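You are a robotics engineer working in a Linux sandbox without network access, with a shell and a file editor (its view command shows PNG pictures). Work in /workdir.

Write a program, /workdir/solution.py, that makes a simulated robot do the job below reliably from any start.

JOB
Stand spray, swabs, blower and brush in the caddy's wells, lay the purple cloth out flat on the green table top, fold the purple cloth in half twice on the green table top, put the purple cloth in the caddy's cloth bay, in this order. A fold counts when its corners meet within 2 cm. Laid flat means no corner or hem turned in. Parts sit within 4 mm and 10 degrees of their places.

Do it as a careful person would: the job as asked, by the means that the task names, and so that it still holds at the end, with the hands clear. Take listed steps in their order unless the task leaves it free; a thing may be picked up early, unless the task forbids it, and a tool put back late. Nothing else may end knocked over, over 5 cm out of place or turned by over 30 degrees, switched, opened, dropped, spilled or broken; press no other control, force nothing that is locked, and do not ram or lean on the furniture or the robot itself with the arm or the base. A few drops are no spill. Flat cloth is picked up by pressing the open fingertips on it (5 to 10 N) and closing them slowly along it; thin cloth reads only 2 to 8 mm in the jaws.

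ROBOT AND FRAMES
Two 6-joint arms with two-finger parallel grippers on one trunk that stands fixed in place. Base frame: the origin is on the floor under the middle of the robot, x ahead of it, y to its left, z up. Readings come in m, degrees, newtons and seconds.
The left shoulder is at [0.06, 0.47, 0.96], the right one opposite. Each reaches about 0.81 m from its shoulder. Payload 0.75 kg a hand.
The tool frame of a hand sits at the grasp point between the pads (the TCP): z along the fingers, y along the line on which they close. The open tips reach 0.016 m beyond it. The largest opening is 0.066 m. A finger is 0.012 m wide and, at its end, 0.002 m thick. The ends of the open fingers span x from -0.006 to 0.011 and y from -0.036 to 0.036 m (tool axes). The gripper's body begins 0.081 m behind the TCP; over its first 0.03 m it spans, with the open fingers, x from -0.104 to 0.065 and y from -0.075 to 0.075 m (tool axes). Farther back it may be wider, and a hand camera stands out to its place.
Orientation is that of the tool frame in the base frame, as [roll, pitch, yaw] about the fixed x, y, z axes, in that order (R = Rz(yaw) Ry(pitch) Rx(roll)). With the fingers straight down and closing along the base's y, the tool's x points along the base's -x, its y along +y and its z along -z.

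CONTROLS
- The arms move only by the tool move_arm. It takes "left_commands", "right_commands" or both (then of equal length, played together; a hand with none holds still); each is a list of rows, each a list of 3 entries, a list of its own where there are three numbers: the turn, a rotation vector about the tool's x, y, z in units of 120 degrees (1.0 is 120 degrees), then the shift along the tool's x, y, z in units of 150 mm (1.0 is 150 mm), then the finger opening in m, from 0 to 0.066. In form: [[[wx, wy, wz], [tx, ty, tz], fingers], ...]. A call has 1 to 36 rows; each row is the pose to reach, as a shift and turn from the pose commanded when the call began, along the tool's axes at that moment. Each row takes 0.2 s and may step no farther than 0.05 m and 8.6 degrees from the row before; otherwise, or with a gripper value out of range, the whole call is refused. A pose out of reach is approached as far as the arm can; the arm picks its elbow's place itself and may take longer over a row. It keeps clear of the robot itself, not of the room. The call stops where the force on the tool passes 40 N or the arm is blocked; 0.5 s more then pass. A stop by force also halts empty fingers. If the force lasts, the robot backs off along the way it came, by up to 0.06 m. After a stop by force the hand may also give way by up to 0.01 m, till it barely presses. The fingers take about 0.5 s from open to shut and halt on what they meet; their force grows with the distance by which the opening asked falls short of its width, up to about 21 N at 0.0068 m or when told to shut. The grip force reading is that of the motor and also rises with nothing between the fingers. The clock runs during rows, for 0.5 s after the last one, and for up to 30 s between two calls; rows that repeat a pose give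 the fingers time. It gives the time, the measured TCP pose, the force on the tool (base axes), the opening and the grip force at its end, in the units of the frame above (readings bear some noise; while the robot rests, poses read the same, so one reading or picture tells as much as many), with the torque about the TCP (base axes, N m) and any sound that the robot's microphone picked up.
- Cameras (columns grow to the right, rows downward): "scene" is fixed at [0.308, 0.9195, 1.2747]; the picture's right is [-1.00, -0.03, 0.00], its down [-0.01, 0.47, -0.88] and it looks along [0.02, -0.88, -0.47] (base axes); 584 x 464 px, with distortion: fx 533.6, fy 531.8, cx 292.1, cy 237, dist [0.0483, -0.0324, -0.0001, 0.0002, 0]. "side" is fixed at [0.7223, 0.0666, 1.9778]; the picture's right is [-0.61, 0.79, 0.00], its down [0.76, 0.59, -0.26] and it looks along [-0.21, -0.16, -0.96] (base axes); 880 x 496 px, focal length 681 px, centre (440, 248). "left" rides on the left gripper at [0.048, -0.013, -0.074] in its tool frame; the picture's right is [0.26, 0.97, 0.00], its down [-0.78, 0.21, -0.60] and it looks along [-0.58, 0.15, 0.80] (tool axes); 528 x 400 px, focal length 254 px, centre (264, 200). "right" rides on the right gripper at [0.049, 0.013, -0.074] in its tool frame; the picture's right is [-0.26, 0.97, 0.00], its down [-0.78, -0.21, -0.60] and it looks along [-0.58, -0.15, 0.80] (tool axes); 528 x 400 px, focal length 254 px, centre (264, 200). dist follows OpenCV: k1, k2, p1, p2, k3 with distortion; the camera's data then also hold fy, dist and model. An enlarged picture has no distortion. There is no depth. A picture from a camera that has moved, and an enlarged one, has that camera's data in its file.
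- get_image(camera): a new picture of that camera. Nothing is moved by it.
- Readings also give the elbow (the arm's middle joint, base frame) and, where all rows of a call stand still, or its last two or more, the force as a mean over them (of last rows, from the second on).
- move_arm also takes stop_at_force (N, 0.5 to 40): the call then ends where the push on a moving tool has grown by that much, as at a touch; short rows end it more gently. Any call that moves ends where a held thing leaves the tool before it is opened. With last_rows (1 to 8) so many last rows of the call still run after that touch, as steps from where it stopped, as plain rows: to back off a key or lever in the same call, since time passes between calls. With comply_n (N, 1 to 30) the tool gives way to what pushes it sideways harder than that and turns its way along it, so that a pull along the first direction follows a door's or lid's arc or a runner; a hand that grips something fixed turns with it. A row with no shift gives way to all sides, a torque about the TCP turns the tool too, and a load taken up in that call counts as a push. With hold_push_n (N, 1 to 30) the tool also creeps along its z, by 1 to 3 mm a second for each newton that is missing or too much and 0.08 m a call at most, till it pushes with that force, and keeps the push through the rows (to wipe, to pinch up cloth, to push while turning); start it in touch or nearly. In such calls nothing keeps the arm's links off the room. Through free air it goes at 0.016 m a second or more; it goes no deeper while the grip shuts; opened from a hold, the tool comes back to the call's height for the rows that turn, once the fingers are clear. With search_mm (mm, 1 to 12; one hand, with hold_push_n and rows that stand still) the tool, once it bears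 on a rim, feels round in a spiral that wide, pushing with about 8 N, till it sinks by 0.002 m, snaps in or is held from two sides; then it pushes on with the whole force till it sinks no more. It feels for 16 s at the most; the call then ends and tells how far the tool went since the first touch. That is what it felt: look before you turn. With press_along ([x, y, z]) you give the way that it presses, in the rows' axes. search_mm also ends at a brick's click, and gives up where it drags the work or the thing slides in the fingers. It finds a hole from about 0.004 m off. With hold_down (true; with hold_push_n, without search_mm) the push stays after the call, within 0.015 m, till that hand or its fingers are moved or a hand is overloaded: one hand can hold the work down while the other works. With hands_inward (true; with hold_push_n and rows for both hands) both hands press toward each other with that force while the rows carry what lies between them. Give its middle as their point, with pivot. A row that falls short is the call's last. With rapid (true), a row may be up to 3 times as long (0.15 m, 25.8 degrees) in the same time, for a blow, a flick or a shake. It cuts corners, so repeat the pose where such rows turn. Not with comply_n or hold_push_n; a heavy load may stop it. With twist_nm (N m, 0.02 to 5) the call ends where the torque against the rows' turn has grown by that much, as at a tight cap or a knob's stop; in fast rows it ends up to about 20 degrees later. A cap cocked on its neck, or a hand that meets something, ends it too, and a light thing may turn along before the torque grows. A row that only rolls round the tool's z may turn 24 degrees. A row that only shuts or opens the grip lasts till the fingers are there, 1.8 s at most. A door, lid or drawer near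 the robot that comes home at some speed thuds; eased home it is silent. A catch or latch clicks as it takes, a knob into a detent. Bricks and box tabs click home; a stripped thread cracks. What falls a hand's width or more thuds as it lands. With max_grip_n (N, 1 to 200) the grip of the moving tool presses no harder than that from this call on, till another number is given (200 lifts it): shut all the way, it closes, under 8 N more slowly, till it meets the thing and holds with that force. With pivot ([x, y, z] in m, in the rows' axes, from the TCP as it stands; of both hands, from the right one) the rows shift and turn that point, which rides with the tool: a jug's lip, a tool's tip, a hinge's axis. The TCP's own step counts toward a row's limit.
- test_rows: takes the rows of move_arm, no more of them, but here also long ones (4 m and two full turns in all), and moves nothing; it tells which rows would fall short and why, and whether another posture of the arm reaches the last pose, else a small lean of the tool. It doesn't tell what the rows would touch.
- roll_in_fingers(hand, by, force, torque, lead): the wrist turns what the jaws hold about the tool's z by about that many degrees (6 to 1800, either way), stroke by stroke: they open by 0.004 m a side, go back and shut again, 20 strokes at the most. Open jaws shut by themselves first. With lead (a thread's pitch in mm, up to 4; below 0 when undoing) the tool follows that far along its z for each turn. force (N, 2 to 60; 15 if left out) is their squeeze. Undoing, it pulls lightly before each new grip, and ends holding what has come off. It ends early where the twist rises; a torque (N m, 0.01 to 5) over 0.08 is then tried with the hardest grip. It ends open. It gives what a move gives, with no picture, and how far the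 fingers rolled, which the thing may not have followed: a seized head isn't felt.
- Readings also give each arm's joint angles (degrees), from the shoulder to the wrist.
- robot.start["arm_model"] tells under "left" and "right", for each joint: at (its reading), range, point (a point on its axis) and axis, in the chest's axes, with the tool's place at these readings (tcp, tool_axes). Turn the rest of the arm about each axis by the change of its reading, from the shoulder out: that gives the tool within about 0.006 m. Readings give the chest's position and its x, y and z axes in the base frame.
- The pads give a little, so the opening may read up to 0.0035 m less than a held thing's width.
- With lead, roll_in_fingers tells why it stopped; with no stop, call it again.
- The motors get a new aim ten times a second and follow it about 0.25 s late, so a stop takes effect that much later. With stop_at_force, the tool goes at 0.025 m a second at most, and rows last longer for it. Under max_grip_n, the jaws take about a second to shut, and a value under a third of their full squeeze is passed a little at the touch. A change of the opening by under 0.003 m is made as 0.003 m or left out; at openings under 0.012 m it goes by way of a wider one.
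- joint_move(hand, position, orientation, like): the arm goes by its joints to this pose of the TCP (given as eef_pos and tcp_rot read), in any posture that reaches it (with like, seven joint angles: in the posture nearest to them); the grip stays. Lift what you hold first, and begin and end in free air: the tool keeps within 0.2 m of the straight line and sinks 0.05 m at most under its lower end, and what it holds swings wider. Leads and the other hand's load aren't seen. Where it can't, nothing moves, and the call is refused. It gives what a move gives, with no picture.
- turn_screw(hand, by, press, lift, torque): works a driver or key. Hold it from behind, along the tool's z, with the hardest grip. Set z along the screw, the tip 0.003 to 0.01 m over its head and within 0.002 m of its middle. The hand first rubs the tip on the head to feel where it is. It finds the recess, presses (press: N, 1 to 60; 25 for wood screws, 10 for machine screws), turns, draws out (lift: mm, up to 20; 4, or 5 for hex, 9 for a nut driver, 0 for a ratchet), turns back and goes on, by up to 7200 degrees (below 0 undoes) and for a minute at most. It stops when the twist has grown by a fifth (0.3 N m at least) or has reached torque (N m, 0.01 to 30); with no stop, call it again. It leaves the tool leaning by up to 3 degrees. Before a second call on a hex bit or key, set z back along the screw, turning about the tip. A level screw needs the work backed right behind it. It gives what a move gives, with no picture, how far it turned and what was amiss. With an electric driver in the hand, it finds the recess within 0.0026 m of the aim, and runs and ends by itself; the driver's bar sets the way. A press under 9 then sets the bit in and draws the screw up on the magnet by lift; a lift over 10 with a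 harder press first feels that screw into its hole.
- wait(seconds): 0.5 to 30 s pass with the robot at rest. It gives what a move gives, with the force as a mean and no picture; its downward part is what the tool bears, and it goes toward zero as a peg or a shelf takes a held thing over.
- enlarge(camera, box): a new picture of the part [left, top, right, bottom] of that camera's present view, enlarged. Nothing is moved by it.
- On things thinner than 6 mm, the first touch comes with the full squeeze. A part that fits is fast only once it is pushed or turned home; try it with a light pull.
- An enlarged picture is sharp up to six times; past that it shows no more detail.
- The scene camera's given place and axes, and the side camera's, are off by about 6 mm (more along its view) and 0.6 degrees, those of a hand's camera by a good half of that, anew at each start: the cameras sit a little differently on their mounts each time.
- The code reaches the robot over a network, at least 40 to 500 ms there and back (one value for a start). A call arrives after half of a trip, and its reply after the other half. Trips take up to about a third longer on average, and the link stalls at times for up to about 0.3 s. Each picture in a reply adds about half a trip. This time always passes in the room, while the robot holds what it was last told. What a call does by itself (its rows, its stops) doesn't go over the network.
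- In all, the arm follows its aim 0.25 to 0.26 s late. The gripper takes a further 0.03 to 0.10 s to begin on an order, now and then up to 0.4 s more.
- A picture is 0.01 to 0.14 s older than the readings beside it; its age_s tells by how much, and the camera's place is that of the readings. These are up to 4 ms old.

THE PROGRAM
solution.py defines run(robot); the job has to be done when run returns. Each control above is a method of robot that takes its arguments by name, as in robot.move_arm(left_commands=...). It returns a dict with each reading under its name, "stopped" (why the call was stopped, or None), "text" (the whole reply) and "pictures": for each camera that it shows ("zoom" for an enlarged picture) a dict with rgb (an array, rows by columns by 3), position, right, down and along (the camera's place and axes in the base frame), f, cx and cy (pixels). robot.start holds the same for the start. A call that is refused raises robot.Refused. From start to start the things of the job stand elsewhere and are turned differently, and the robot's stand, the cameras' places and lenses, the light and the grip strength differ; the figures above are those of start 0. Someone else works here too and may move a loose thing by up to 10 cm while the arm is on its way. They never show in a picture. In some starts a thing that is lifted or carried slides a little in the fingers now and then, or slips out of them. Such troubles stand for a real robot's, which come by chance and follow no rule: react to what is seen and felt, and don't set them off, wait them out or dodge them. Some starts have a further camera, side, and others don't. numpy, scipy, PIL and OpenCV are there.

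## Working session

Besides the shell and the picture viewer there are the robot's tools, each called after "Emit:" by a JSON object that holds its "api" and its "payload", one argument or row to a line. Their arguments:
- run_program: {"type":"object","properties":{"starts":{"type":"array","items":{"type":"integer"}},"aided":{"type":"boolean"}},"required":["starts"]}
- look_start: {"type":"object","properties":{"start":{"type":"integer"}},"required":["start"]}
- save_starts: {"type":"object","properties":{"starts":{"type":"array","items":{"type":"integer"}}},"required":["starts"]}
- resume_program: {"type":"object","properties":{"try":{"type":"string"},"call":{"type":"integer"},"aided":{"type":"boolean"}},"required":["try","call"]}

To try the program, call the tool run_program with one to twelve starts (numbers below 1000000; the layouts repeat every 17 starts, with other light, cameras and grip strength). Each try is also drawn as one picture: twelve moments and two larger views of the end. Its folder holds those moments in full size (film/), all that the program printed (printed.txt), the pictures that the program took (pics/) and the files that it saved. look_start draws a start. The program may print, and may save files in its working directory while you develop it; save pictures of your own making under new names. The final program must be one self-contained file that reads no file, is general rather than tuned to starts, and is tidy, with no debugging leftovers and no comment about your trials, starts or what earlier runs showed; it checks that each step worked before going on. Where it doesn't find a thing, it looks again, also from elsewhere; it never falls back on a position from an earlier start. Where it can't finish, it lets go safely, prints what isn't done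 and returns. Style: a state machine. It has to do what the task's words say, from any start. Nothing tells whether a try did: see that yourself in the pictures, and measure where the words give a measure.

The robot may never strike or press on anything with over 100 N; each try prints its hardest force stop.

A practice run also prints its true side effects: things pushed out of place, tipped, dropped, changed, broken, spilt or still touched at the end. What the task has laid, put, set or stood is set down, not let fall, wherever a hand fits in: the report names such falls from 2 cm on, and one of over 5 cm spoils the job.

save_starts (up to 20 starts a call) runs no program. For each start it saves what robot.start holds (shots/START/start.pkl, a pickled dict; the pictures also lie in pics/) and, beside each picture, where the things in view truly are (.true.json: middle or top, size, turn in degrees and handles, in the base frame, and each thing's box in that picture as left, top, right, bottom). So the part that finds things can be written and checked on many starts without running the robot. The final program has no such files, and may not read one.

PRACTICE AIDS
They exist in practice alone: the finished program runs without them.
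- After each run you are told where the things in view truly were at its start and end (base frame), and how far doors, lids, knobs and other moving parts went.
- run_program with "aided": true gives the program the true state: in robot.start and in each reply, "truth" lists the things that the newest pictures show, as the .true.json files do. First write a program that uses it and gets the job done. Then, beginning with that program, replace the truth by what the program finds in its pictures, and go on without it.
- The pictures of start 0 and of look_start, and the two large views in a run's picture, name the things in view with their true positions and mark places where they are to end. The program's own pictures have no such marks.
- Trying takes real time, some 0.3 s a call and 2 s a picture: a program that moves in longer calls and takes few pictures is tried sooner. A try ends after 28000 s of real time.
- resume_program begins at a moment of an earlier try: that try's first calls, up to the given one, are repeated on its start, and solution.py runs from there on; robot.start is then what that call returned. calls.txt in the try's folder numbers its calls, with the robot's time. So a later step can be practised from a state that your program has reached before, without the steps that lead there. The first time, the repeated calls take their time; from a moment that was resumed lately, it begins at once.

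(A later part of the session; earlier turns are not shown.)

```bash
cd /workdir && for s in 18 20 21; do echo "=== $s"; awk '/^fold /{p=1} p' runs/077_start$s/log.txt | grep -v "sure\|miss \|hover" | cut -c1-230 | head -48; done
```

```text
=== 18
fold  call 286 t 532.4 real 18.8
   ridge (array([ 2.6, -3.5,  7.6]), 'yaw -87 lean 37 slope 0.002', array([-3.8,  4.1, 12.1])) (array([ 4.4, -0.4,  4.6]), 'yaw -87 lean 0 slope 0.003', array([-5. , -2.2, 11.3]))
  snap 9 ridge [[0.597, -0.053, 0.742], [0.322, -0.07, 0.741], [0.335, -0.381, 0.746], [0.614, -0.366, 0.752]] 0.9 0.755 {}
         (array([ 1.6, -2.8, 11.5]), 0.015, array([-9.2, 10.9,  3.3])) (array([ 3.6, -0.2,  7.2]), 0.015, array([-5.6, -1.9,  1.3]))
         (array([ 2.2, -3.4, 10.9]), 0.0018, array([-5.9,  7.3,  2.6])) (array([ 3.8, -0.4,  7.3]), 0.0021, array([-4.6, -0.4,  1.8]))
  snap 10 ridge [[0.595, -0.051, 0.743], [0.321, -0.072, 0.741], [0.336, -0.383, 0.745], [0.616, -0.363, 0.752]] 0.9 0.757 {}
  snap 11 up [[0.448, -0.062, 0.772], [0.447, -0.067, 0.763], [0.471, -0.375, 0.761], [0.489, -0.371, 0.765]] 0.08 0.919 {}
   widths [0.0018, 0.0021]
  snap 12 down [[0.307, -0.206, 0.743], [0.313, -0.215, 0.742], [0.622, -0.211, 0.752], [0.623, -0.202, 0.741]] 0.48 0.77 {}
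inspect  call 316 t 585.1 real 21.6
   scan d013 area 0.51  open 0.5 [[303, -205, 3], [310, -214, 2], [618, -210, 12], [619, -200, 1]]
     sheet [149, 319, 157, 318] fill 1.00 lacks [1, -1, 2, 7] raised [3, 6, 3, 1] at [309, -219] pairs [11, 15, 308, 309, 315, 316]
fold  call 325 t 608.5 real 22.0
   ridge (array([ 3.1, -2.8,  5.5]), 'yaw -89 lean 30 slope 0.047', array([-3.,  7., 10.])) (array([1. , 0.7, 3.2]), 'yaw -88 lean 3 slope 0.050', array([-3.6, -3.7,  8.7]))
        cut short at [0.0294, 0.0283] [array([-0.1, -0.7,  1.3]), array([-2.3, -1.8,  4.2])]
  snap 14 ridge [[0.32, -0.204, 0.746], [0.32, -0.21, 0.752], [0.606, -0.209, 0.752], [0.608, -0.198, 0.741]] 0.46 0.766 {}
         (array([-0.2, -4. ,  7.8]), 0.0147, array([-3.1,  4.4,  0.6])) (array([-0.4,  0.5,  5.7]), 0.0147, array([-1.5, -1.8, -1.2]))
         (array([-0.5, -4.4,  8.3]), 0.0028, array([-2.7,  4.9, -0.2])) (array([-0.5,  1.2,  6.4]), 0.0024, array([ 0.2, -0.7, -0.4]))
  snap 15 ridge [[0.324, -0.202, 0.751], [0.324, -0.209, 0.755], [0.599, -0.211, 0.752], [0.601, -0.201, 0.741]] 0.46 0.77 {}
  snap 18 up [[0.329, -0.204, 0.869], [0.329, -0.211, 0.872], [0.5, -0.215, 0.752], [0.504, -0.205, 0.741]] 0.31 0.897 {}
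   corner [ 0.5077 -0.214 ] [0.1992 0.0053] [0.0028, 0.0024]
  snap 19 down [[0.471, -0.194, 0.761], [0.471, -0.202, 0.764], [0.509, -0.21, 0.757], [0.513, -0.2, 0.743]] 0.25 0.776 {}
   placed [ 0.2 -2.7  2.4] [2.1 4.1 4.7]
  snap 20 open [[0.464, -0.195, 0.755], [0.468, -0.205, 0.758], [0.51, -0.21, 0.756], [0.513, -0.2, 0.742]] 0.25 0.769 {}
  snap 21 smoothed [[0.508, -0.195, 0.749], [0.51, -0.209, 0.752], [0.508, -0.215, 0.743], [0.509, -0.207, 0.741]] 0.26 0.759 {}
  snap 22 smoothed [[0.504, -0.19, 0.749], [0.506, -0.203, 0.752], [0.505, -0.209, 0.743], [0.506, -0.201, 0.741]] 0.27 0.757 {}
inspect  call 369 t 682.2 real 26.4
   scan d023 area 0.27  open 0.27 [[500, -190, 9], [502, -203, 12], [501, -209, 3], [502, -201, 1]]
     sheet [159, 160, 160, 159] fill 1.01 lacks [1, 3, 4, 6] raised [1, 1, 2, 2] at [351, -201] pairs [8, 11, 11, 13, 14, 20]
stow  call 376 t 692.7 real 26.6
   ridge (array([ 1.2, -0. ,  5.8]), 'yaw -94 lean 20 slope 0.077', array([-4. ,  4.5,  7.6])) (array([1.3, 1.9, 8.2]), 'yaw 89 lean 37 slope -0.080', array([-1.8, -0.2, 11.1]))
        cut short at [0.029, 0.0276] [array([-1.3,  1.9, -0.1]), array([-1.9, -1.7,  4.3])]
        cut short at [0.0154, 0.0129] [array([-2.2,  3. ,  2.6]), array([-2.3, -1.3,  3.3])]
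  snap 24 ridge [[0.485, -0.202, 0.747], [0.494, -0.203, 0.755], [0.494, -0.211, 0.745], [0.495, -0.205, 0.741]] 0.24 0.764 {}
         (array([ 0. , -2.7,  8.1]), 0.015, array([-4.7,  7.9,  1.8])) (array([-3.6,  4.7,  9.2]), 0.0133, array([ 0.1, -0.7, -3.5]))
         (array([-0.3, -3.1,  9. ]), 0.0024, array([-7. ,  9.6,  2.7])) (array([-1.8,  5.4, 11.3]), 0.0028, array([-0.4, -1.1, -0.2]))
  snap 25 ridge [[0.476, -0.205, 0.747], [0.487, -0.206, 0.755], [0.49, -0.213, 0.745], [0.49, -0.207, 0.741]] 0.23 0.77 {}
  snap 26 up [[0.377, -0.201, 0.819], [0.384, -0.203, 0.807], [0.376, -0.211, 0.801], [0.366, -0.205, 0.798]] 0.06 0.957 {}
   widths [0.0024, 0.0028]
  snap 27 down [[0.558, -0.003, 0.748], [0.568, -0.004, 0.755], [0.561, -0.007, 0.745], [0.545, -0.002, 0.744]] 0.2 0.782 {}
check_bay  call 408 t 751.2 real 31.5
   scan d028 area 0.23  open 0.22 [[554, -2, 8], [564, -3, 15], [557, -6, 5], [541, -1, 4]]
     sheet [140, 158, 136, 156] fill 1.01 lacks [3, 3, 6, 3] raised [1, 2, 1, 1] at [436, -5] pairs [6, 12, 13, 14, 17, 26]
   beyond bay -0.0148 [0.5    0.1411 0.0056]
check_wells  call 416 t 766.2 real 31.9
   seated? 0.01 [ 1.3 -0.9  0.3] 0.0 true [  0   0 -18] 0
   seated? 0.31 [-1.1 -0.1  1.7] 0.0 true [ -1   0 -18] 0
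   seated? 0.46 [-0.7  0.7  1.4] 0.0 true [ -1   0 -18] 0
=== 20
fold  call 227 t 426.4 real 13.9
   ridge (array([2. , 0.4, 4.5]), 'yaw -91 lean 20 slope -0.001', array([-0.8,  1.4, 11. ])) (array([ 0.1, -0.4,  2.3]), 'yaw -91 lean 0 slope 0.002', array([-3.8, -1.5,  8.6]))
  snap 5 ridge [[0.311, 0.01, 0.741], [0.305, -0.302, 0.741], [0.588, -0.324, 0.741], [0.598, -0.012, 0.744]] 0.91 0.754 {}
         (array([1.7, 0.6, 7. ]), 0.0146, array([-9.4, 11.1,  3.3])) (array([ 0.3, -0.4,  6.2]), 0.0149, array([-2.8, -1.6, -0.1]))
         (array([1.8, 0.5, 7. ]), 0.0019, array([-9. ,  8.8,  2.9])) (array([ 1.5, -0.8,  7.7]), 0.0019, array([-4.3, -2.1, -0.1]))
  snap 6 ridge [[0.309, 0.009, 0.741], [0.304, -0.301, 0.741], [0.589, -0.323, 0.741], [0.597, -0.012, 0.744]] 0.91 0.755 {}
  snap 7 up [[0.45, 0.003, 0.76], [0.436, -0.304, 0.759], [0.435, -0.313, 0.754], [0.454, -0.006, 0.762]] 0.07 0.917 {}
   widths [0.0019, 0.0019]
  snap 8 down [[0.318, -0.161, 0.741], [0.622, -0.151, 0.745], [0.633, -0.147, 0.747], [0.32, -0.156, 0.741]] 0.44 0.775 {}
inspect  call 255 t 480.6 real 16.5
   scan d009 area 0.51  open 0.5 [[316, -157, 1], [620, -146, 5], [631, -144, 8], [319, -153, 1]]
     sheet [152, 318, 155, 312] fill 1.01 lacks [0, 0, 3, 0] raised [1, 2, 2, 2] at [319, -156] pairs [5, 12, 301, 304, 312, 315]
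fold  call 264 t 504.7 real 17.0
   ridge (array([0.3, 0.2, 5.8]), 'yaw -88 lean 30 slope 0.048', array([-2.3,  5.6, 12.4])) (array([-0.3, -0.8,  2.6]), 'yaw -87 lean 10 slope 0.050', array([-1.6, -2.1,  7.9]))
        cut short at [0.0216, 0.0221] [array([-2.6,  1.8,  1.9]), array([-2.6, -2.6,  1.3])]
  snap 10 ridge [[0.326, -0.156, 0.747], [0.602, -0.149, 0.745], [0.614, -0.149, 0.748], [0.327, -0.147, 0.744]] 0.48 0.761 {}
         (array([-2.9, -1.9,  7.1]), 0.0146, array([-2.5,  3.7, -0.4])) (array([-2.2,  0.9,  4.4]), 0.0146, array([-2.1, -2.6, -1.3]))
         (array([-3.3, -3.7,  8.6]), 0.0032, array([-1.1,  0.7,  1.2])) (array([-2.1,  0.9,  4.6]), 0.0027, array([-1.6, -1.9,  0.4]))
  snap 11 ridge [[0.331, -0.158, 0.75], [0.596, -0.145, 0.745], [0.608, -0.144, 0.747], [0.332, -0.146, 0.747]] 0.45 0.765 {}
  snap 14 up [[0.339, -0.159, 0.867], [0.514, -0.161, 0.745], [0.525, -0.161, 0.747], [0.34, -0.147, 0.864]] 0.31 0.882 {}
   corner [ 0.5257 -0.1604] [ 0.2064 -0.0045] [0.0032, 0.0027]
  snap 15 down [[0.485, -0.161, 0.758], [0.517, -0.16, 0.745], [0.527, -0.16, 0.748], [0.485, -0.149, 0.755]] 0.26 0.773 {}
   placed [-1.1  1.8 -0.2] [-0.5  3.5  1.7]
  snap 16 open [[0.478, -0.157, 0.767], [0.517, -0.16, 0.746], [0.528, -0.16, 0.748], [0.485, -0.146, 0.761]] 0.26 0.771 {}
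  snap 17 smoothed [[0.524, -0.159, 0.754], [0.511, -0.159, 0.742], [0.522, -0.158, 0.746], [0.504, -0.154, 0.753]] 0.25 0.76 {}
  snap 18 smoothed [[0.523, -0.153, 0.753], [0.51, -0.154, 0.742], [0.522, -0.152, 0.745], [0.503, -0.149, 0.753]] 0.26 0.758 {}
inspect  call 307 t 586.7 real 22.0
   scan d019 area 0.26  open 0.26 [[521, -150, 13], [508, -151, 2], [520, -149, 5], [501, -146, 13]]
     sheet [155, 155, 156, 159] fill 1.01 lacks [1, 1, 1, 3] raised [3, 2, 1, 4] at [364, -162] pairs [8, 13, 14, 17, 20, 21]
stow  call 314 t 598.0 real 22.2
   ridge (array([ 0.3, -1.7,  5.8]), 'yaw -87 lean 20 slope 0.081', array([-3.2,  3.8,  9.9])) (array([0.7, 1.5, 6.3]), 'yaw 95 lean 37 slope -0.078', array([-1.8, -3. , 12.9]))
        cut short at [0.0146, 0.0159] [array([ 2. , -3.9,  1.6]), array([0.3, 0.5, 1.5])]
  snap 20 ridge [[0.511, -0.155, 0.753], [0.5, -0.156, 0.743], [0.511, -0.155, 0.746], [0.485, -0.155, 0.753]] 0.23 0.765 {}
         (array([-1.6, -4.6,  8.9]), 0.0146, array([-5.4,  7. ,  2.7])) (array([-2. ,  3.9,  7.6]), 0.0132, array([-0.8,  0.6, -5. ]))
         (array([-0.3, -6. , 10.1]), 0.0057, array([-2.5,  4.2,  2. ])) (array([ 1.1,  5.3, 12.9]), 0.003, array([ 0.7,  0.9, -1.8]))
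  snap 21 ridge [[0.509, -0.152, 0.752], [0.501, -0.155, 0.743], [0.512, -0.155, 0.746], [0.481, -0.155, 0.752]] 0.23 0.774 {}
  snap 22 up [[0.394, -0.162, 0.804], [0.384, -0.171, 0.806], [0.384, -0.164, 0.787], [0.398, -0.165, 0.835]] 0.06 0.96 {}
   widths [0.0024, 0.003]
  snap 23 down [[0.578, 0.051, 0.756], [0.559, 0.047, 0.745], [0.561, 0.055, 0.745], [0.558, 0.046, 0.758]] 0.19 0.786 {}
check_bay  call 344 t 659.1 real 27.7
   scan d024 area 0.23  open 0.23 [[575, 54, 16], [556, 50, 5], [558, 58, 5], [554, 49, 18]]
     sheet [162, 130, 154, 144] fill 1.00 lacks [9, 0, 1, 2] raised [1, 2, 1, 2] at [435, 48] pairs [8, 13, 16, 21, 22, 22]
   beyond bay -0.0140 [0.4977 0.1934 0.0031]
check_wells  call 352 t 674.5 real 28.1
   seated? 0.0 [0. 0. 0.] 0.0 true [  1  -1 -18] 0
   seated? 0.2 [-1.2  0.2  1.2] 0.0 true [  0  -1 -18] 0
   seated? 0.41 [-0.  -0.3  1.8] 0.0 true [  0  -1 -18] 0
   seated? 0.41 [ 2.1 -1.7 -5.2] 0.0 true [  1  -1 -18] 0
=== 21
fold  call 295 t 532.0 real 21.5
   ridge (array([-0.3,  0.6,  4.5]), 'yaw -89 lean 20 slope 0.001', array([-2.2,  3. ,  9.4])) (array([0.8, 0.2, 1.5]), 'yaw -89 lean 0 slope 0.003', array([-4.2, -1.7,  8.9]))
  snap 11 ridge [[0.605, -0.316, 0.741], [0.605, -0.001, 0.741], [0.321, -0.002, 0.748], [0.324, -0.314, 0.741]] 0.91 0.762 {}
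         (array([-1.8,  1.6,  6.1]), 0.0146, array([-11.1,  10.2,   1.9])) (array([ 0.3, -0. ,  3.8]), 0.0137, array([-5.4, -1.6,  0.6]))
         (array([-1.2,  0.5,  8.7]), 0.0019, array([-4.9,  3.9,  2.1])) (array([ 0.4, -0. ,  3.7]), 0.0017, array([-2.1, -0.3,  1.6]))
  snap 12 ridge [[0.606, -0.314, 0.741], [0.604, 0.001, 0.741], [0.324, -0.001, 0.748], [0.327, -0.313, 0.741]] 0.9 0.762 {}
  snap 13 up [[0.464, -0.315, 0.764], [0.486, -0.007, 0.766], [0.445, 0.0, 0.767], [0.457, -0.308, 0.764]] 0.06 0.919 {}
   widths [0.0019, 0.0017]
  snap 14 down [[0.634, -0.156, 0.743], [0.318, -0.16, 0.741], [0.321, -0.164, 0.749], [0.63, -0.162, 0.743]] 0.47 0.787 {}
inspect  call 328 t 588.9 real 24.8
   scan d015 area 0.51  open 0.49 [[641, -147, 2], [325, -157, 1], [328, -162, 9], [636, -153, 3]]
     sheet [154, 317, 154, 313] fill 1.01 lacks [3, -2, 5, 1] raised [1, 4, 1, 2] at [330, -159] pairs [8, 10, 308, 311, 313, 316]
fold  call 337 t 611.2 real 25.3
   ridge (array([ 0.6, -2.1,  6.2]), 'yaw -88 lean 30 slope 0.050', array([-1.2,  4.3, 11.3])) (array([-0.1,  0.1,  2.3]), 'yaw -87 lean 10 slope 0.052', array([-1.3, -2.2, 12.2]))
        cut short at [0.0276, 0.0293] [array([ 0.1, -1. ,  1.7]), array([-0.6, -0.4,  3.5])]
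  snap 16 ridge [[0.616, -0.156, 0.742], [0.331, -0.153, 0.742], [0.329, -0.161, 0.744], [0.611, -0.161, 0.743]] 0.47 0.762 {}
         (array([-6.9, -4. ,  7.5]), 0.0144, array([-4.4,  4.8,  0.8])) (array([-5.3,  1.6,  3.9]), 0.0146, array([-2.5, -3.3, -1.3]))
         (array([-5.9, -4.9,  8.4]), 0.0026, array([-2.3,  3. ,  0.5])) (array([-5.2,  0.9,  4. ]), 0.0024, array([-0.1, -0.5,  0.4]))
  snap 17 ridge [[0.612, -0.155, 0.742], [0.335, -0.15, 0.742], [0.335, -0.163, 0.75], [0.607, -0.16, 0.743]] 0.46 0.765 {}
  snap 20 up [[0.521, -0.154, 0.742], [0.342, -0.15, 0.86], [0.341, -0.163, 0.868], [0.516, -0.158, 0.743]] 0.31 0.887 {}
   corner [ 0.5273 -0.1473] [0.197  0.0121] [0.0019, 0.0024]
  snap 21 down [[0.52, -0.155, 0.742], [0.479, -0.143, 0.75], [0.479, -0.156, 0.759], [0.514, -0.159, 0.743]] 0.25 0.773 {}
   placed [-3.2 -4.7  3. ] [-2.6  1.3  0.9]
  snap 22 open [[0.52, -0.156, 0.742], [0.478, -0.139, 0.756], [0.476, -0.152, 0.765], [0.514, -0.16, 0.743]] 0.25 0.776 {}
  snap 23 smoothed [[0.514, -0.153, 0.741], [0.505, -0.137, 0.754], [0.516, -0.154, 0.755], [0.508, -0.158, 0.741]] 0.26 0.764 {}
  snap 24 smoothed [[0.512, -0.147, 0.741], [0.503, -0.131, 0.754], [0.515, -0.148, 0.755], [0.507, -0.152, 0.741]] 0.26 0.76 {}
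inspect  call 382 t 683.4 real 30.7
   scan d025 area 0.26  open 0.26 [[518, -141, 1], [508, -125, 14], [521, -142, 15], [513, -146, 1]]
     sheet [157, 161, 161, 155] fill 1.01 lacks [1, 3, 4, 2] raised [3, 1, 3, 4] at [365, -134] pairs [7, 14, 17, 21, 22, 25]
stow  call 390 t 700.4 real 31.1
   ridge (array([0.5, 2.2, 3.5]), 'yaw 88 lean 5 slope -0.082', array([ 2.7, -3.5, 12.4])) (array([1. , 2.3, 6.5]), 'yaw 89 lean 37 slope -0.083', array([-1.3, -1.5, 13.9]))
        cut short at [0.0228, 0.0221] [array([ 1.3, -1. ,  1. ]), array([1. , 0.9, 1.7])]
  snap 26 ridge [[0.498, -0.151, 0.741], [0.481, -0.139, 0.755], [0.5, -0.15, 0.754], [0.494, -0.154, 0.742]] 0.23 0.766 {}
         (array([-1.7, -2.1,  7.5]), 0.0132, array([ 1.1, -1.7,  1.2])) (array([-7. ,  4.1,  7.5]), 0.0151, array([-0.8, -0.2, -4.4]))
         (array([-1.9, -2.2,  7. ]), 0.0024, array([-1.2,  1.3,  1.8])) (array([-6.6,  6. ,  9.7]), 0.0086, array([-0.2, -0.2, -4.5]))
  snap 27 ridge [[0.497, -0.154, 0.741], [0.472, -0.139, 0.757], [0.498, -0.146, 0.755], [0.493, -0.157, 0.742]] 0.23 0.769 {}
  snap 28 up [[0.363, -0.127, 0.779], [0.389, -0.135, 0.822], [0.364, -0.079, 0.767], [0.357, -0.092, 0.757]] 0.08 0.952 {}
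   widths [0.0024, 0.0086]
  snap 29 down [[0.545, 0.076, 0.745], [0.569, 0.044, 0.751], [0.535, 0.147, 0.745], [0.513, 0.134, 0.744]] 0.18 0.79 {}
check_bay  call 419 t 752.2 real 35.5
   scan d030 area 0.19  open 0.19 [[547, 83, 5], [570, 50, 12], [535, 153, 5], [512, 140, 5]]
   beyond bay -0.0122 [0.4988 0.2    0.0284]
fetch  call 427 t 762.8 real 35.9
   pinch left [0.501 0.136] yaw -45 lean 0 0.0017
inspect  call 436 t 785.1 real 39.4
   scan d031 area 0.22  open 0.23 [[377, -138, 1], [570, -97, 0], [439, -42, 32], [390, -80, 1]]
     sheet [126, 153, 137, 204] fill 0.92 lacks [3, 5, 27, 3] raised [8, 11, 14, 4] at [355, -132] pairs [59, 69, 118, 146, 181, 197]
spread  call 445 t 807.1 real 39.9
```

```bash
cd /workdir && cat dev/show.sh dev/mont.py; ls runs/077_start20 | head -80
```

```text
#!/bin/bash
# show.sh run_dir cols scale [glob]
python3 /workdir/dev/mont.py /workdir/dev/m.png $2 $3 $(ls /workdir/runs/$1/${4:-d*}.png)
import sys,cv2,numpy as np,os
# usage: mont.py out cols scale files...
out,cols,sc=sys.argv[1],int(sys.argv[2]),float(sys.argv[3])
ims=[]
for f in sys.argv[4:]:
    im=cv2.imread(f); im=cv2.resize(im,None,fx=sc,fy=sc,interpolation=cv2.INTER_AREA if sc<1 else cv2.INTER_CUBIC)
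    cv2.putText(im,os.path.basename(f)[:-4],(3,14),0,0.45,(0,255,255),1); ims.append(im)
H=max(i.shape[0] for i in ims);W=max(i.shape[1] for i in ims)
ims=[cv2.copyMakeBorder(i,0,H-i.shape[0],0,W-i.shape[1],0) for i in ims]
while len(ims)%cols: ims.append(np.zeros_like(ims[0]))
cv2.imwrite(out,np.vstack([np.hstack(ims[i:i+cols]) for i in range(0,len(ims),cols)]))
calls.txt
d000_scan.png
d001_scan.png
d002_hang.png
d003_laid.png
d004_scan.png
d005_ridge.png
d006_ridge.png
d007_up.png
d008_down.png
d009_scan.png
d010_ridge.png
d011_ridge.png
d012_corner.png
d013_view.png
d014_up.png
d015_down.png
d016_open.png
d017_smoothed.png
d018_smoothed.png
d019_scan.png
d020_ridge.png
d021_ridge.png
d022_up.png
d023_down.png
d024_scan.png
film
film.png
log.txt
pics
printed.txt
solution.py
state.pkl
v001_survey.pkl
v002_survey.pkl
v003_survey.pkl
v004_survey.pkl
v005_survey.pkl
v006_survey.pkl
v007_survey.pkl
v008_survey.pkl
v009_survey.pkl
v010_survey.pkl
v011_survey.pkl
v012_survey.pkl
v013_survey.pkl
v014_survey.pkl
v015_survey.pkl
v016_survey.pkl
v017_survey.pkl
v018_survey.pkl
v019_notice.pkl
v020_notice.pkl
v021_around.pkl
v022_held.pkl
v023_held.pkl
v024_held.pkl
v025_held.pkl
v026_held.pkl
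v027_held.pkl
v028_held.pkl
v029_held.pkl
v030_held.pkl
v031_seated.pkl
v032_notice.pkl
v033_around.pkl
v034_held.pkl
v035_held.pkl
v036_held.pkl
v037_held.pkl
v038_held.pkl
v039_held.pkl
v040_held.pkl
v041_held.pkl
v042_held.pkl
v043_seated.pkl
v044_notice.pkl
v045_around.pkl
v046_around.pkl
v047_around.pkl
```

```bash
cd /workdir && python3 dev/mont.py dev/m.png 4 0.9 runs/077_start20/d0{09,11,14,15,16,17,18,19,21,22,23,24}*.png
```

```text
(no output)
```

View /workdir/dev/m.png

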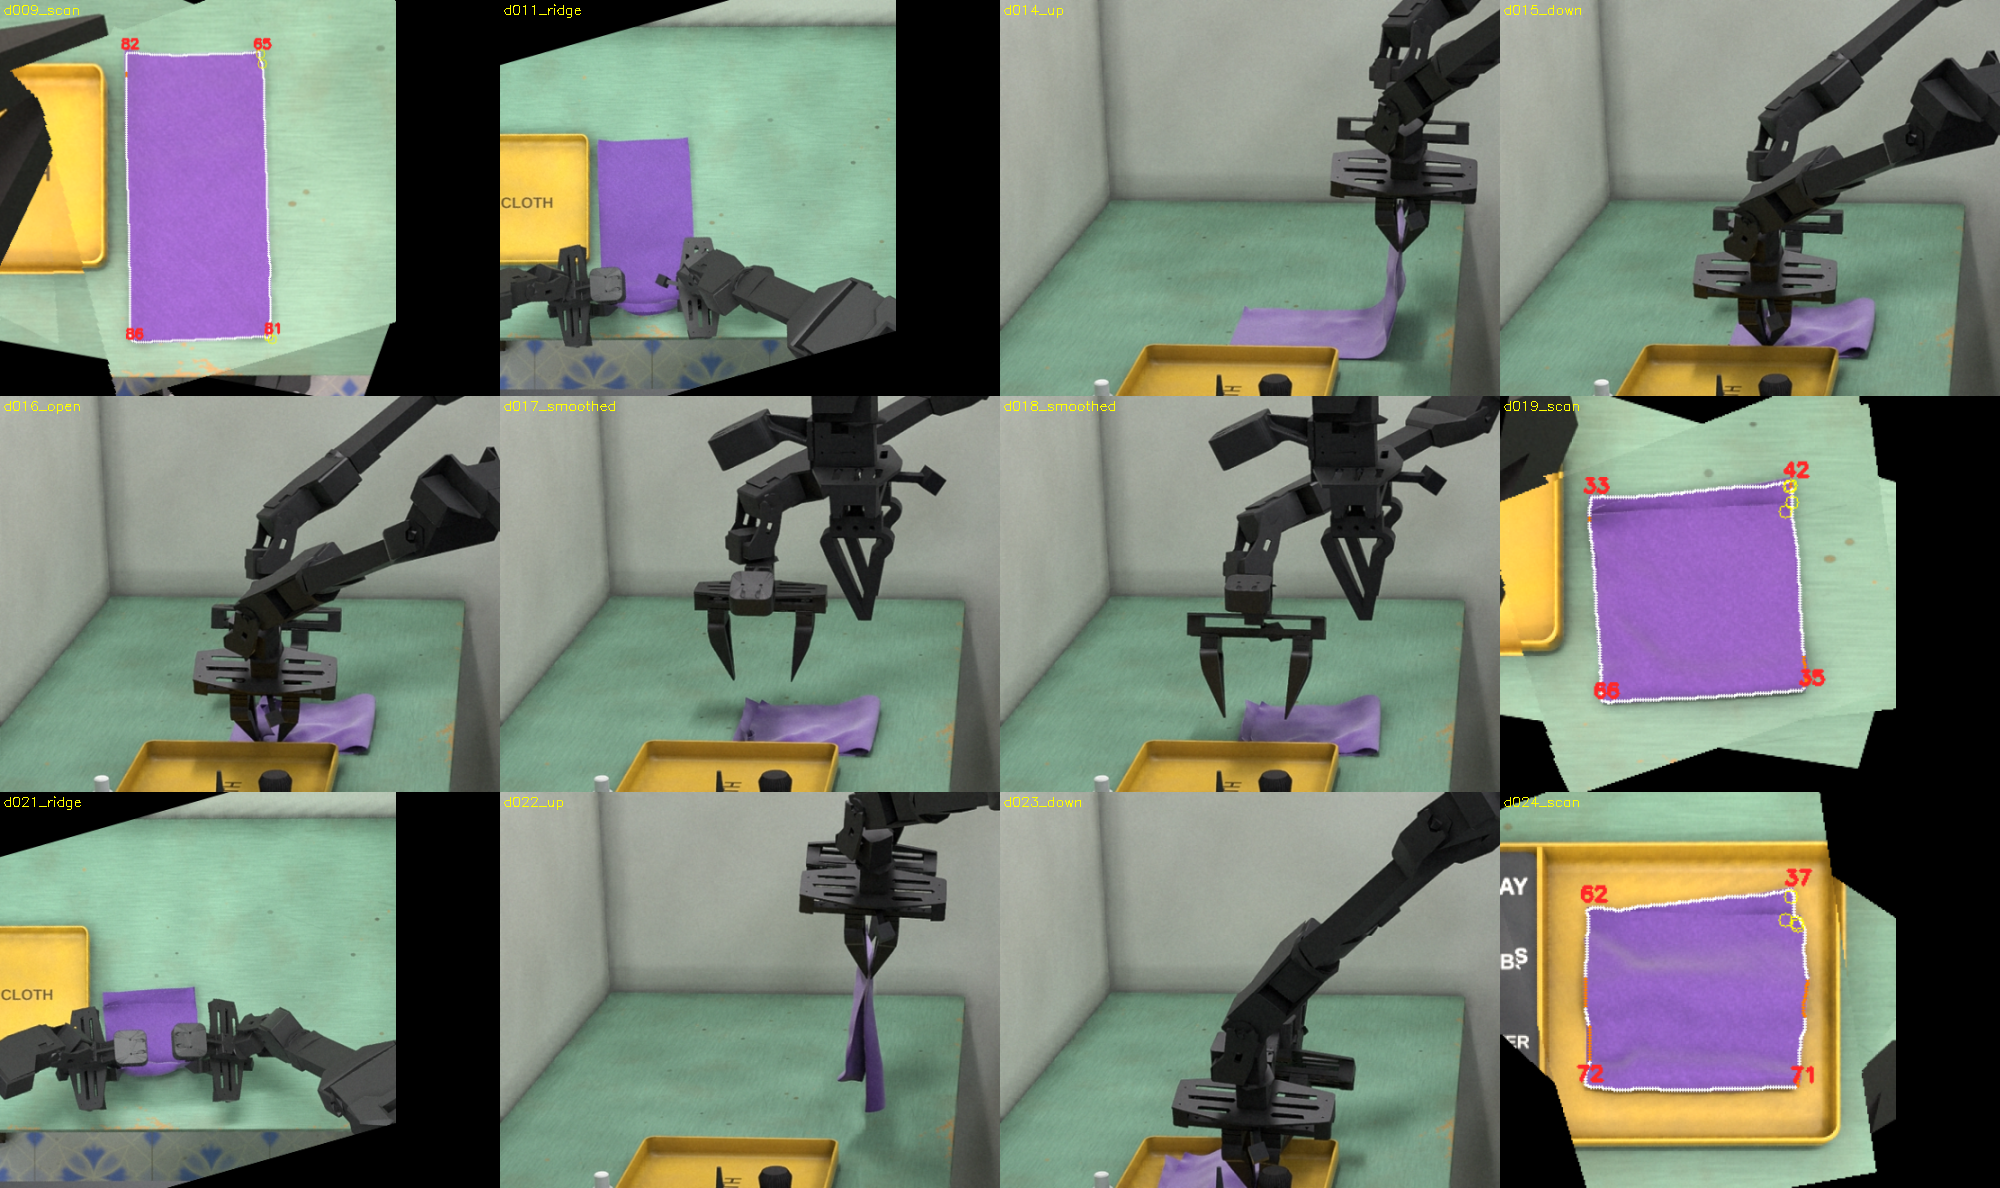

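```bash
cd /workdir && ls -lt exp | head -50; ls runs | sed 's/_start.*//' | sort | uniq -c | tail -45 | tr '\n' ' '
```

```text
total 144
-rw-r--r-- 1 agent agent 1287 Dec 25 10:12 full.py
-rw-r--r-- 1 agent agent 2624 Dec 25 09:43 p6.py
-rw-r--r-- 1 agent agent   38 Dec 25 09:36 r2.py
-rw-r--r-- 1 agent agent   38 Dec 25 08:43 r1.py
-rw-r--r-- 1 agent agent 1417 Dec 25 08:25 p5.py
-rw-r--r-- 1 agent agent 1656 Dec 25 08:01 p4.py
-rw-r--r-- 1 agent agent 1150 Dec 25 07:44 p3.py
-rw-r--r-- 1 agent agent  955 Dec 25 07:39 res.py
-rw-r--r-- 1 agent agent 1749 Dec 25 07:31 p2.py
-rw-r--r-- 1 agent agent 1533 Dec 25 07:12 p1.py
-rw-r--r-- 1 agent agent 2037 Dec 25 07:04 t1.py
-rw-r--r-- 1 agent agent  880 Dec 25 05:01 r.py
-rw-r--r-- 1 agent agent 3832 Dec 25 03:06 common.py
-rw-r--r-- 1 agent agent 2174 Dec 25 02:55 s1.py
-rw-r--r-- 1 agent agent 1664 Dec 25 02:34 three.py
-rw-r--r-- 1 agent agent  415 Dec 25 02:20 e14.py
-rw-r--r-- 1 agent agent 1165 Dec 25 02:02 i4.py
-rw-r--r-- 1 agent agent  216 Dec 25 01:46 i3.py
-rw-r--r-- 1 agent agent 1188 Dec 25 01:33 i2.py
-rw-r--r-- 1 agent agent 3426 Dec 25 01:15 i1.py
-rw-r--r-- 1 agent agent  888 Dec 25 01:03 e13.py
-rw-r--r-- 1 agent agent 4694 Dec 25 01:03 two.py
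-rw-r--r-- 1 agent agent  948 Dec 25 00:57 e12.py
-rw-r--r-- 1 agent agent 1265 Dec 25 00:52 e11.py
-rw-r--r-- 1 agent agent  137 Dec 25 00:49 e10.py
-rw-r--r-- 1 agent agent  646 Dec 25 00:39 e9.py
-rw-r--r-- 1 agent agent 1275 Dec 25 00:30 e8.py
-rw-r--r-- 1 agent agent 1140 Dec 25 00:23 e7.py
-rw-r--r-- 1 agent agent  532 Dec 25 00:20 e6.py
-rw-r--r-- 1 agent agent  555 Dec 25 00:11 e5.py
-rw-r--r-- 1 agent agent 1459 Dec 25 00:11 e5lib.py
-rw-r--r-- 1 agent agent  941 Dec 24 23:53 e4.py
-rw-r--r-- 1 agent agent  448 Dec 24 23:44 e3.py
-rw-r--r-- 1 agent agent  981 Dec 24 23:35 e2.py
-rw-r--r-- 1 agent agent  191 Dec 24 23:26 e1.py
      1 033       1 034       1 035       1 036       1 037       1 038       1 039       1 040       1 041       1 042       1 043       1 044       1 045       1 046       1 047       1 048      12 049       2 050      12 051       2 052       1 053       1 054       1 055       1 056       1 057       1 058       1 059       1 060       1 061       1 062       1 063       1 064       1 065       1 066       1 067       1 068       1 069       1 070       1 071       1 072       1 073       1 074       1 075       1 076      12 077 
```

```bash
cd /workdir && for r in $(ls runs | awk -F_ '$1>=45' | awk -F_ '!s[$1]++'); do echo "$r: $(ls runs/$r | grep -o '^d[0-9]*_[a-z]*' | sed 's/d[0-9]*_//' | uniq | tr '\n' ' ' | cut -c1-150)"; done
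```

```text
045_start3: scan 
046_start4: 
047_start3: scan hang laid scan end 
048_start3: up edge end scan 
049_start0: 
050_start14: 
051_start0: scan hang laid scan hang laid scan hang laid scan hang laid scan hang laid scan up down 
052_start3: scan 
053_start11: p end 
054_start11: a 
055_start11: a b a b a b end 
056_start11: scan up down scan 
057_start11: 
058_start11: 
059_start11: 
060_start11: 
061_start11: scan ridge up down scan 
062_start11: 
063_start11: scan ridge up down scan 
064_start11: scan ridge up down scan ridge up down scan 
065_start11: 
066_start11: scan ridge up down scan 
067_start11: scan ridge corner view up down open scan 
068_start11: scan ridge corner view up down open scan ridge up down scan 
069_start11: scan ridge corner view up down open smoothed scan ridge up down scan 
070_start11: down  hover  rise hang 
071_start11: down  hover  rise hang 
072_start11: down  hover  rise hang 
073_start11: 
074_start11: down  hover  rise hang 
075_start11: scan ridge up over touch down scan 
076_start11: down  
077_start17: scan hang laid scan hang laid scan hang laid scan hang laid scan 
```

```bash
cd /workdir && for r in 056 061 063 064 066; do echo "== $r"; cat runs/${r}_start11/log.txt 2>/dev/null | grep -v "hover\|miss " | cut -c1-200 | head -14; done; sed -n '/def fold_again/,/def stow/p' runs/056_start11/solution.py | head -50
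```

```text
== 056
== 061
== 063
== 064
== 066
    def fold_again(self, sheet):
        """Leaves a square by the near edge, its newly closed edge on the far side."""
        hands, (left, right) = self.hands, self.within_reach(sheet, self.second_grips)
        along = unit(right.tip - left.tip)[:2]
        hands.make_way()
        hands.take_edge("left", left, along, self.AROUND)
        tip, aside = self.arms["left"].pose.tip, at(np.radians(30) * direction(heading(along) - 90), 0)
        self.site.move("left", hands.aloft("left", tip, turn(aside) @ left.R))
        hands.take_edge("right", right, -along, self.AROUND)
        lane = self.spreader.lane
        marks = self.over_edge(lane)
        end = marks[-1][0] + (0.07 if self.spreader.brink < self.spreader.edge else 0.11, 0)
        self.carry(marks + [(end - (0.03, 0), -90, 0.03), (end, -90, 0.014)])
        hands.middle = end - (0.05, 0.055)

    def stow(self, sheet):
```

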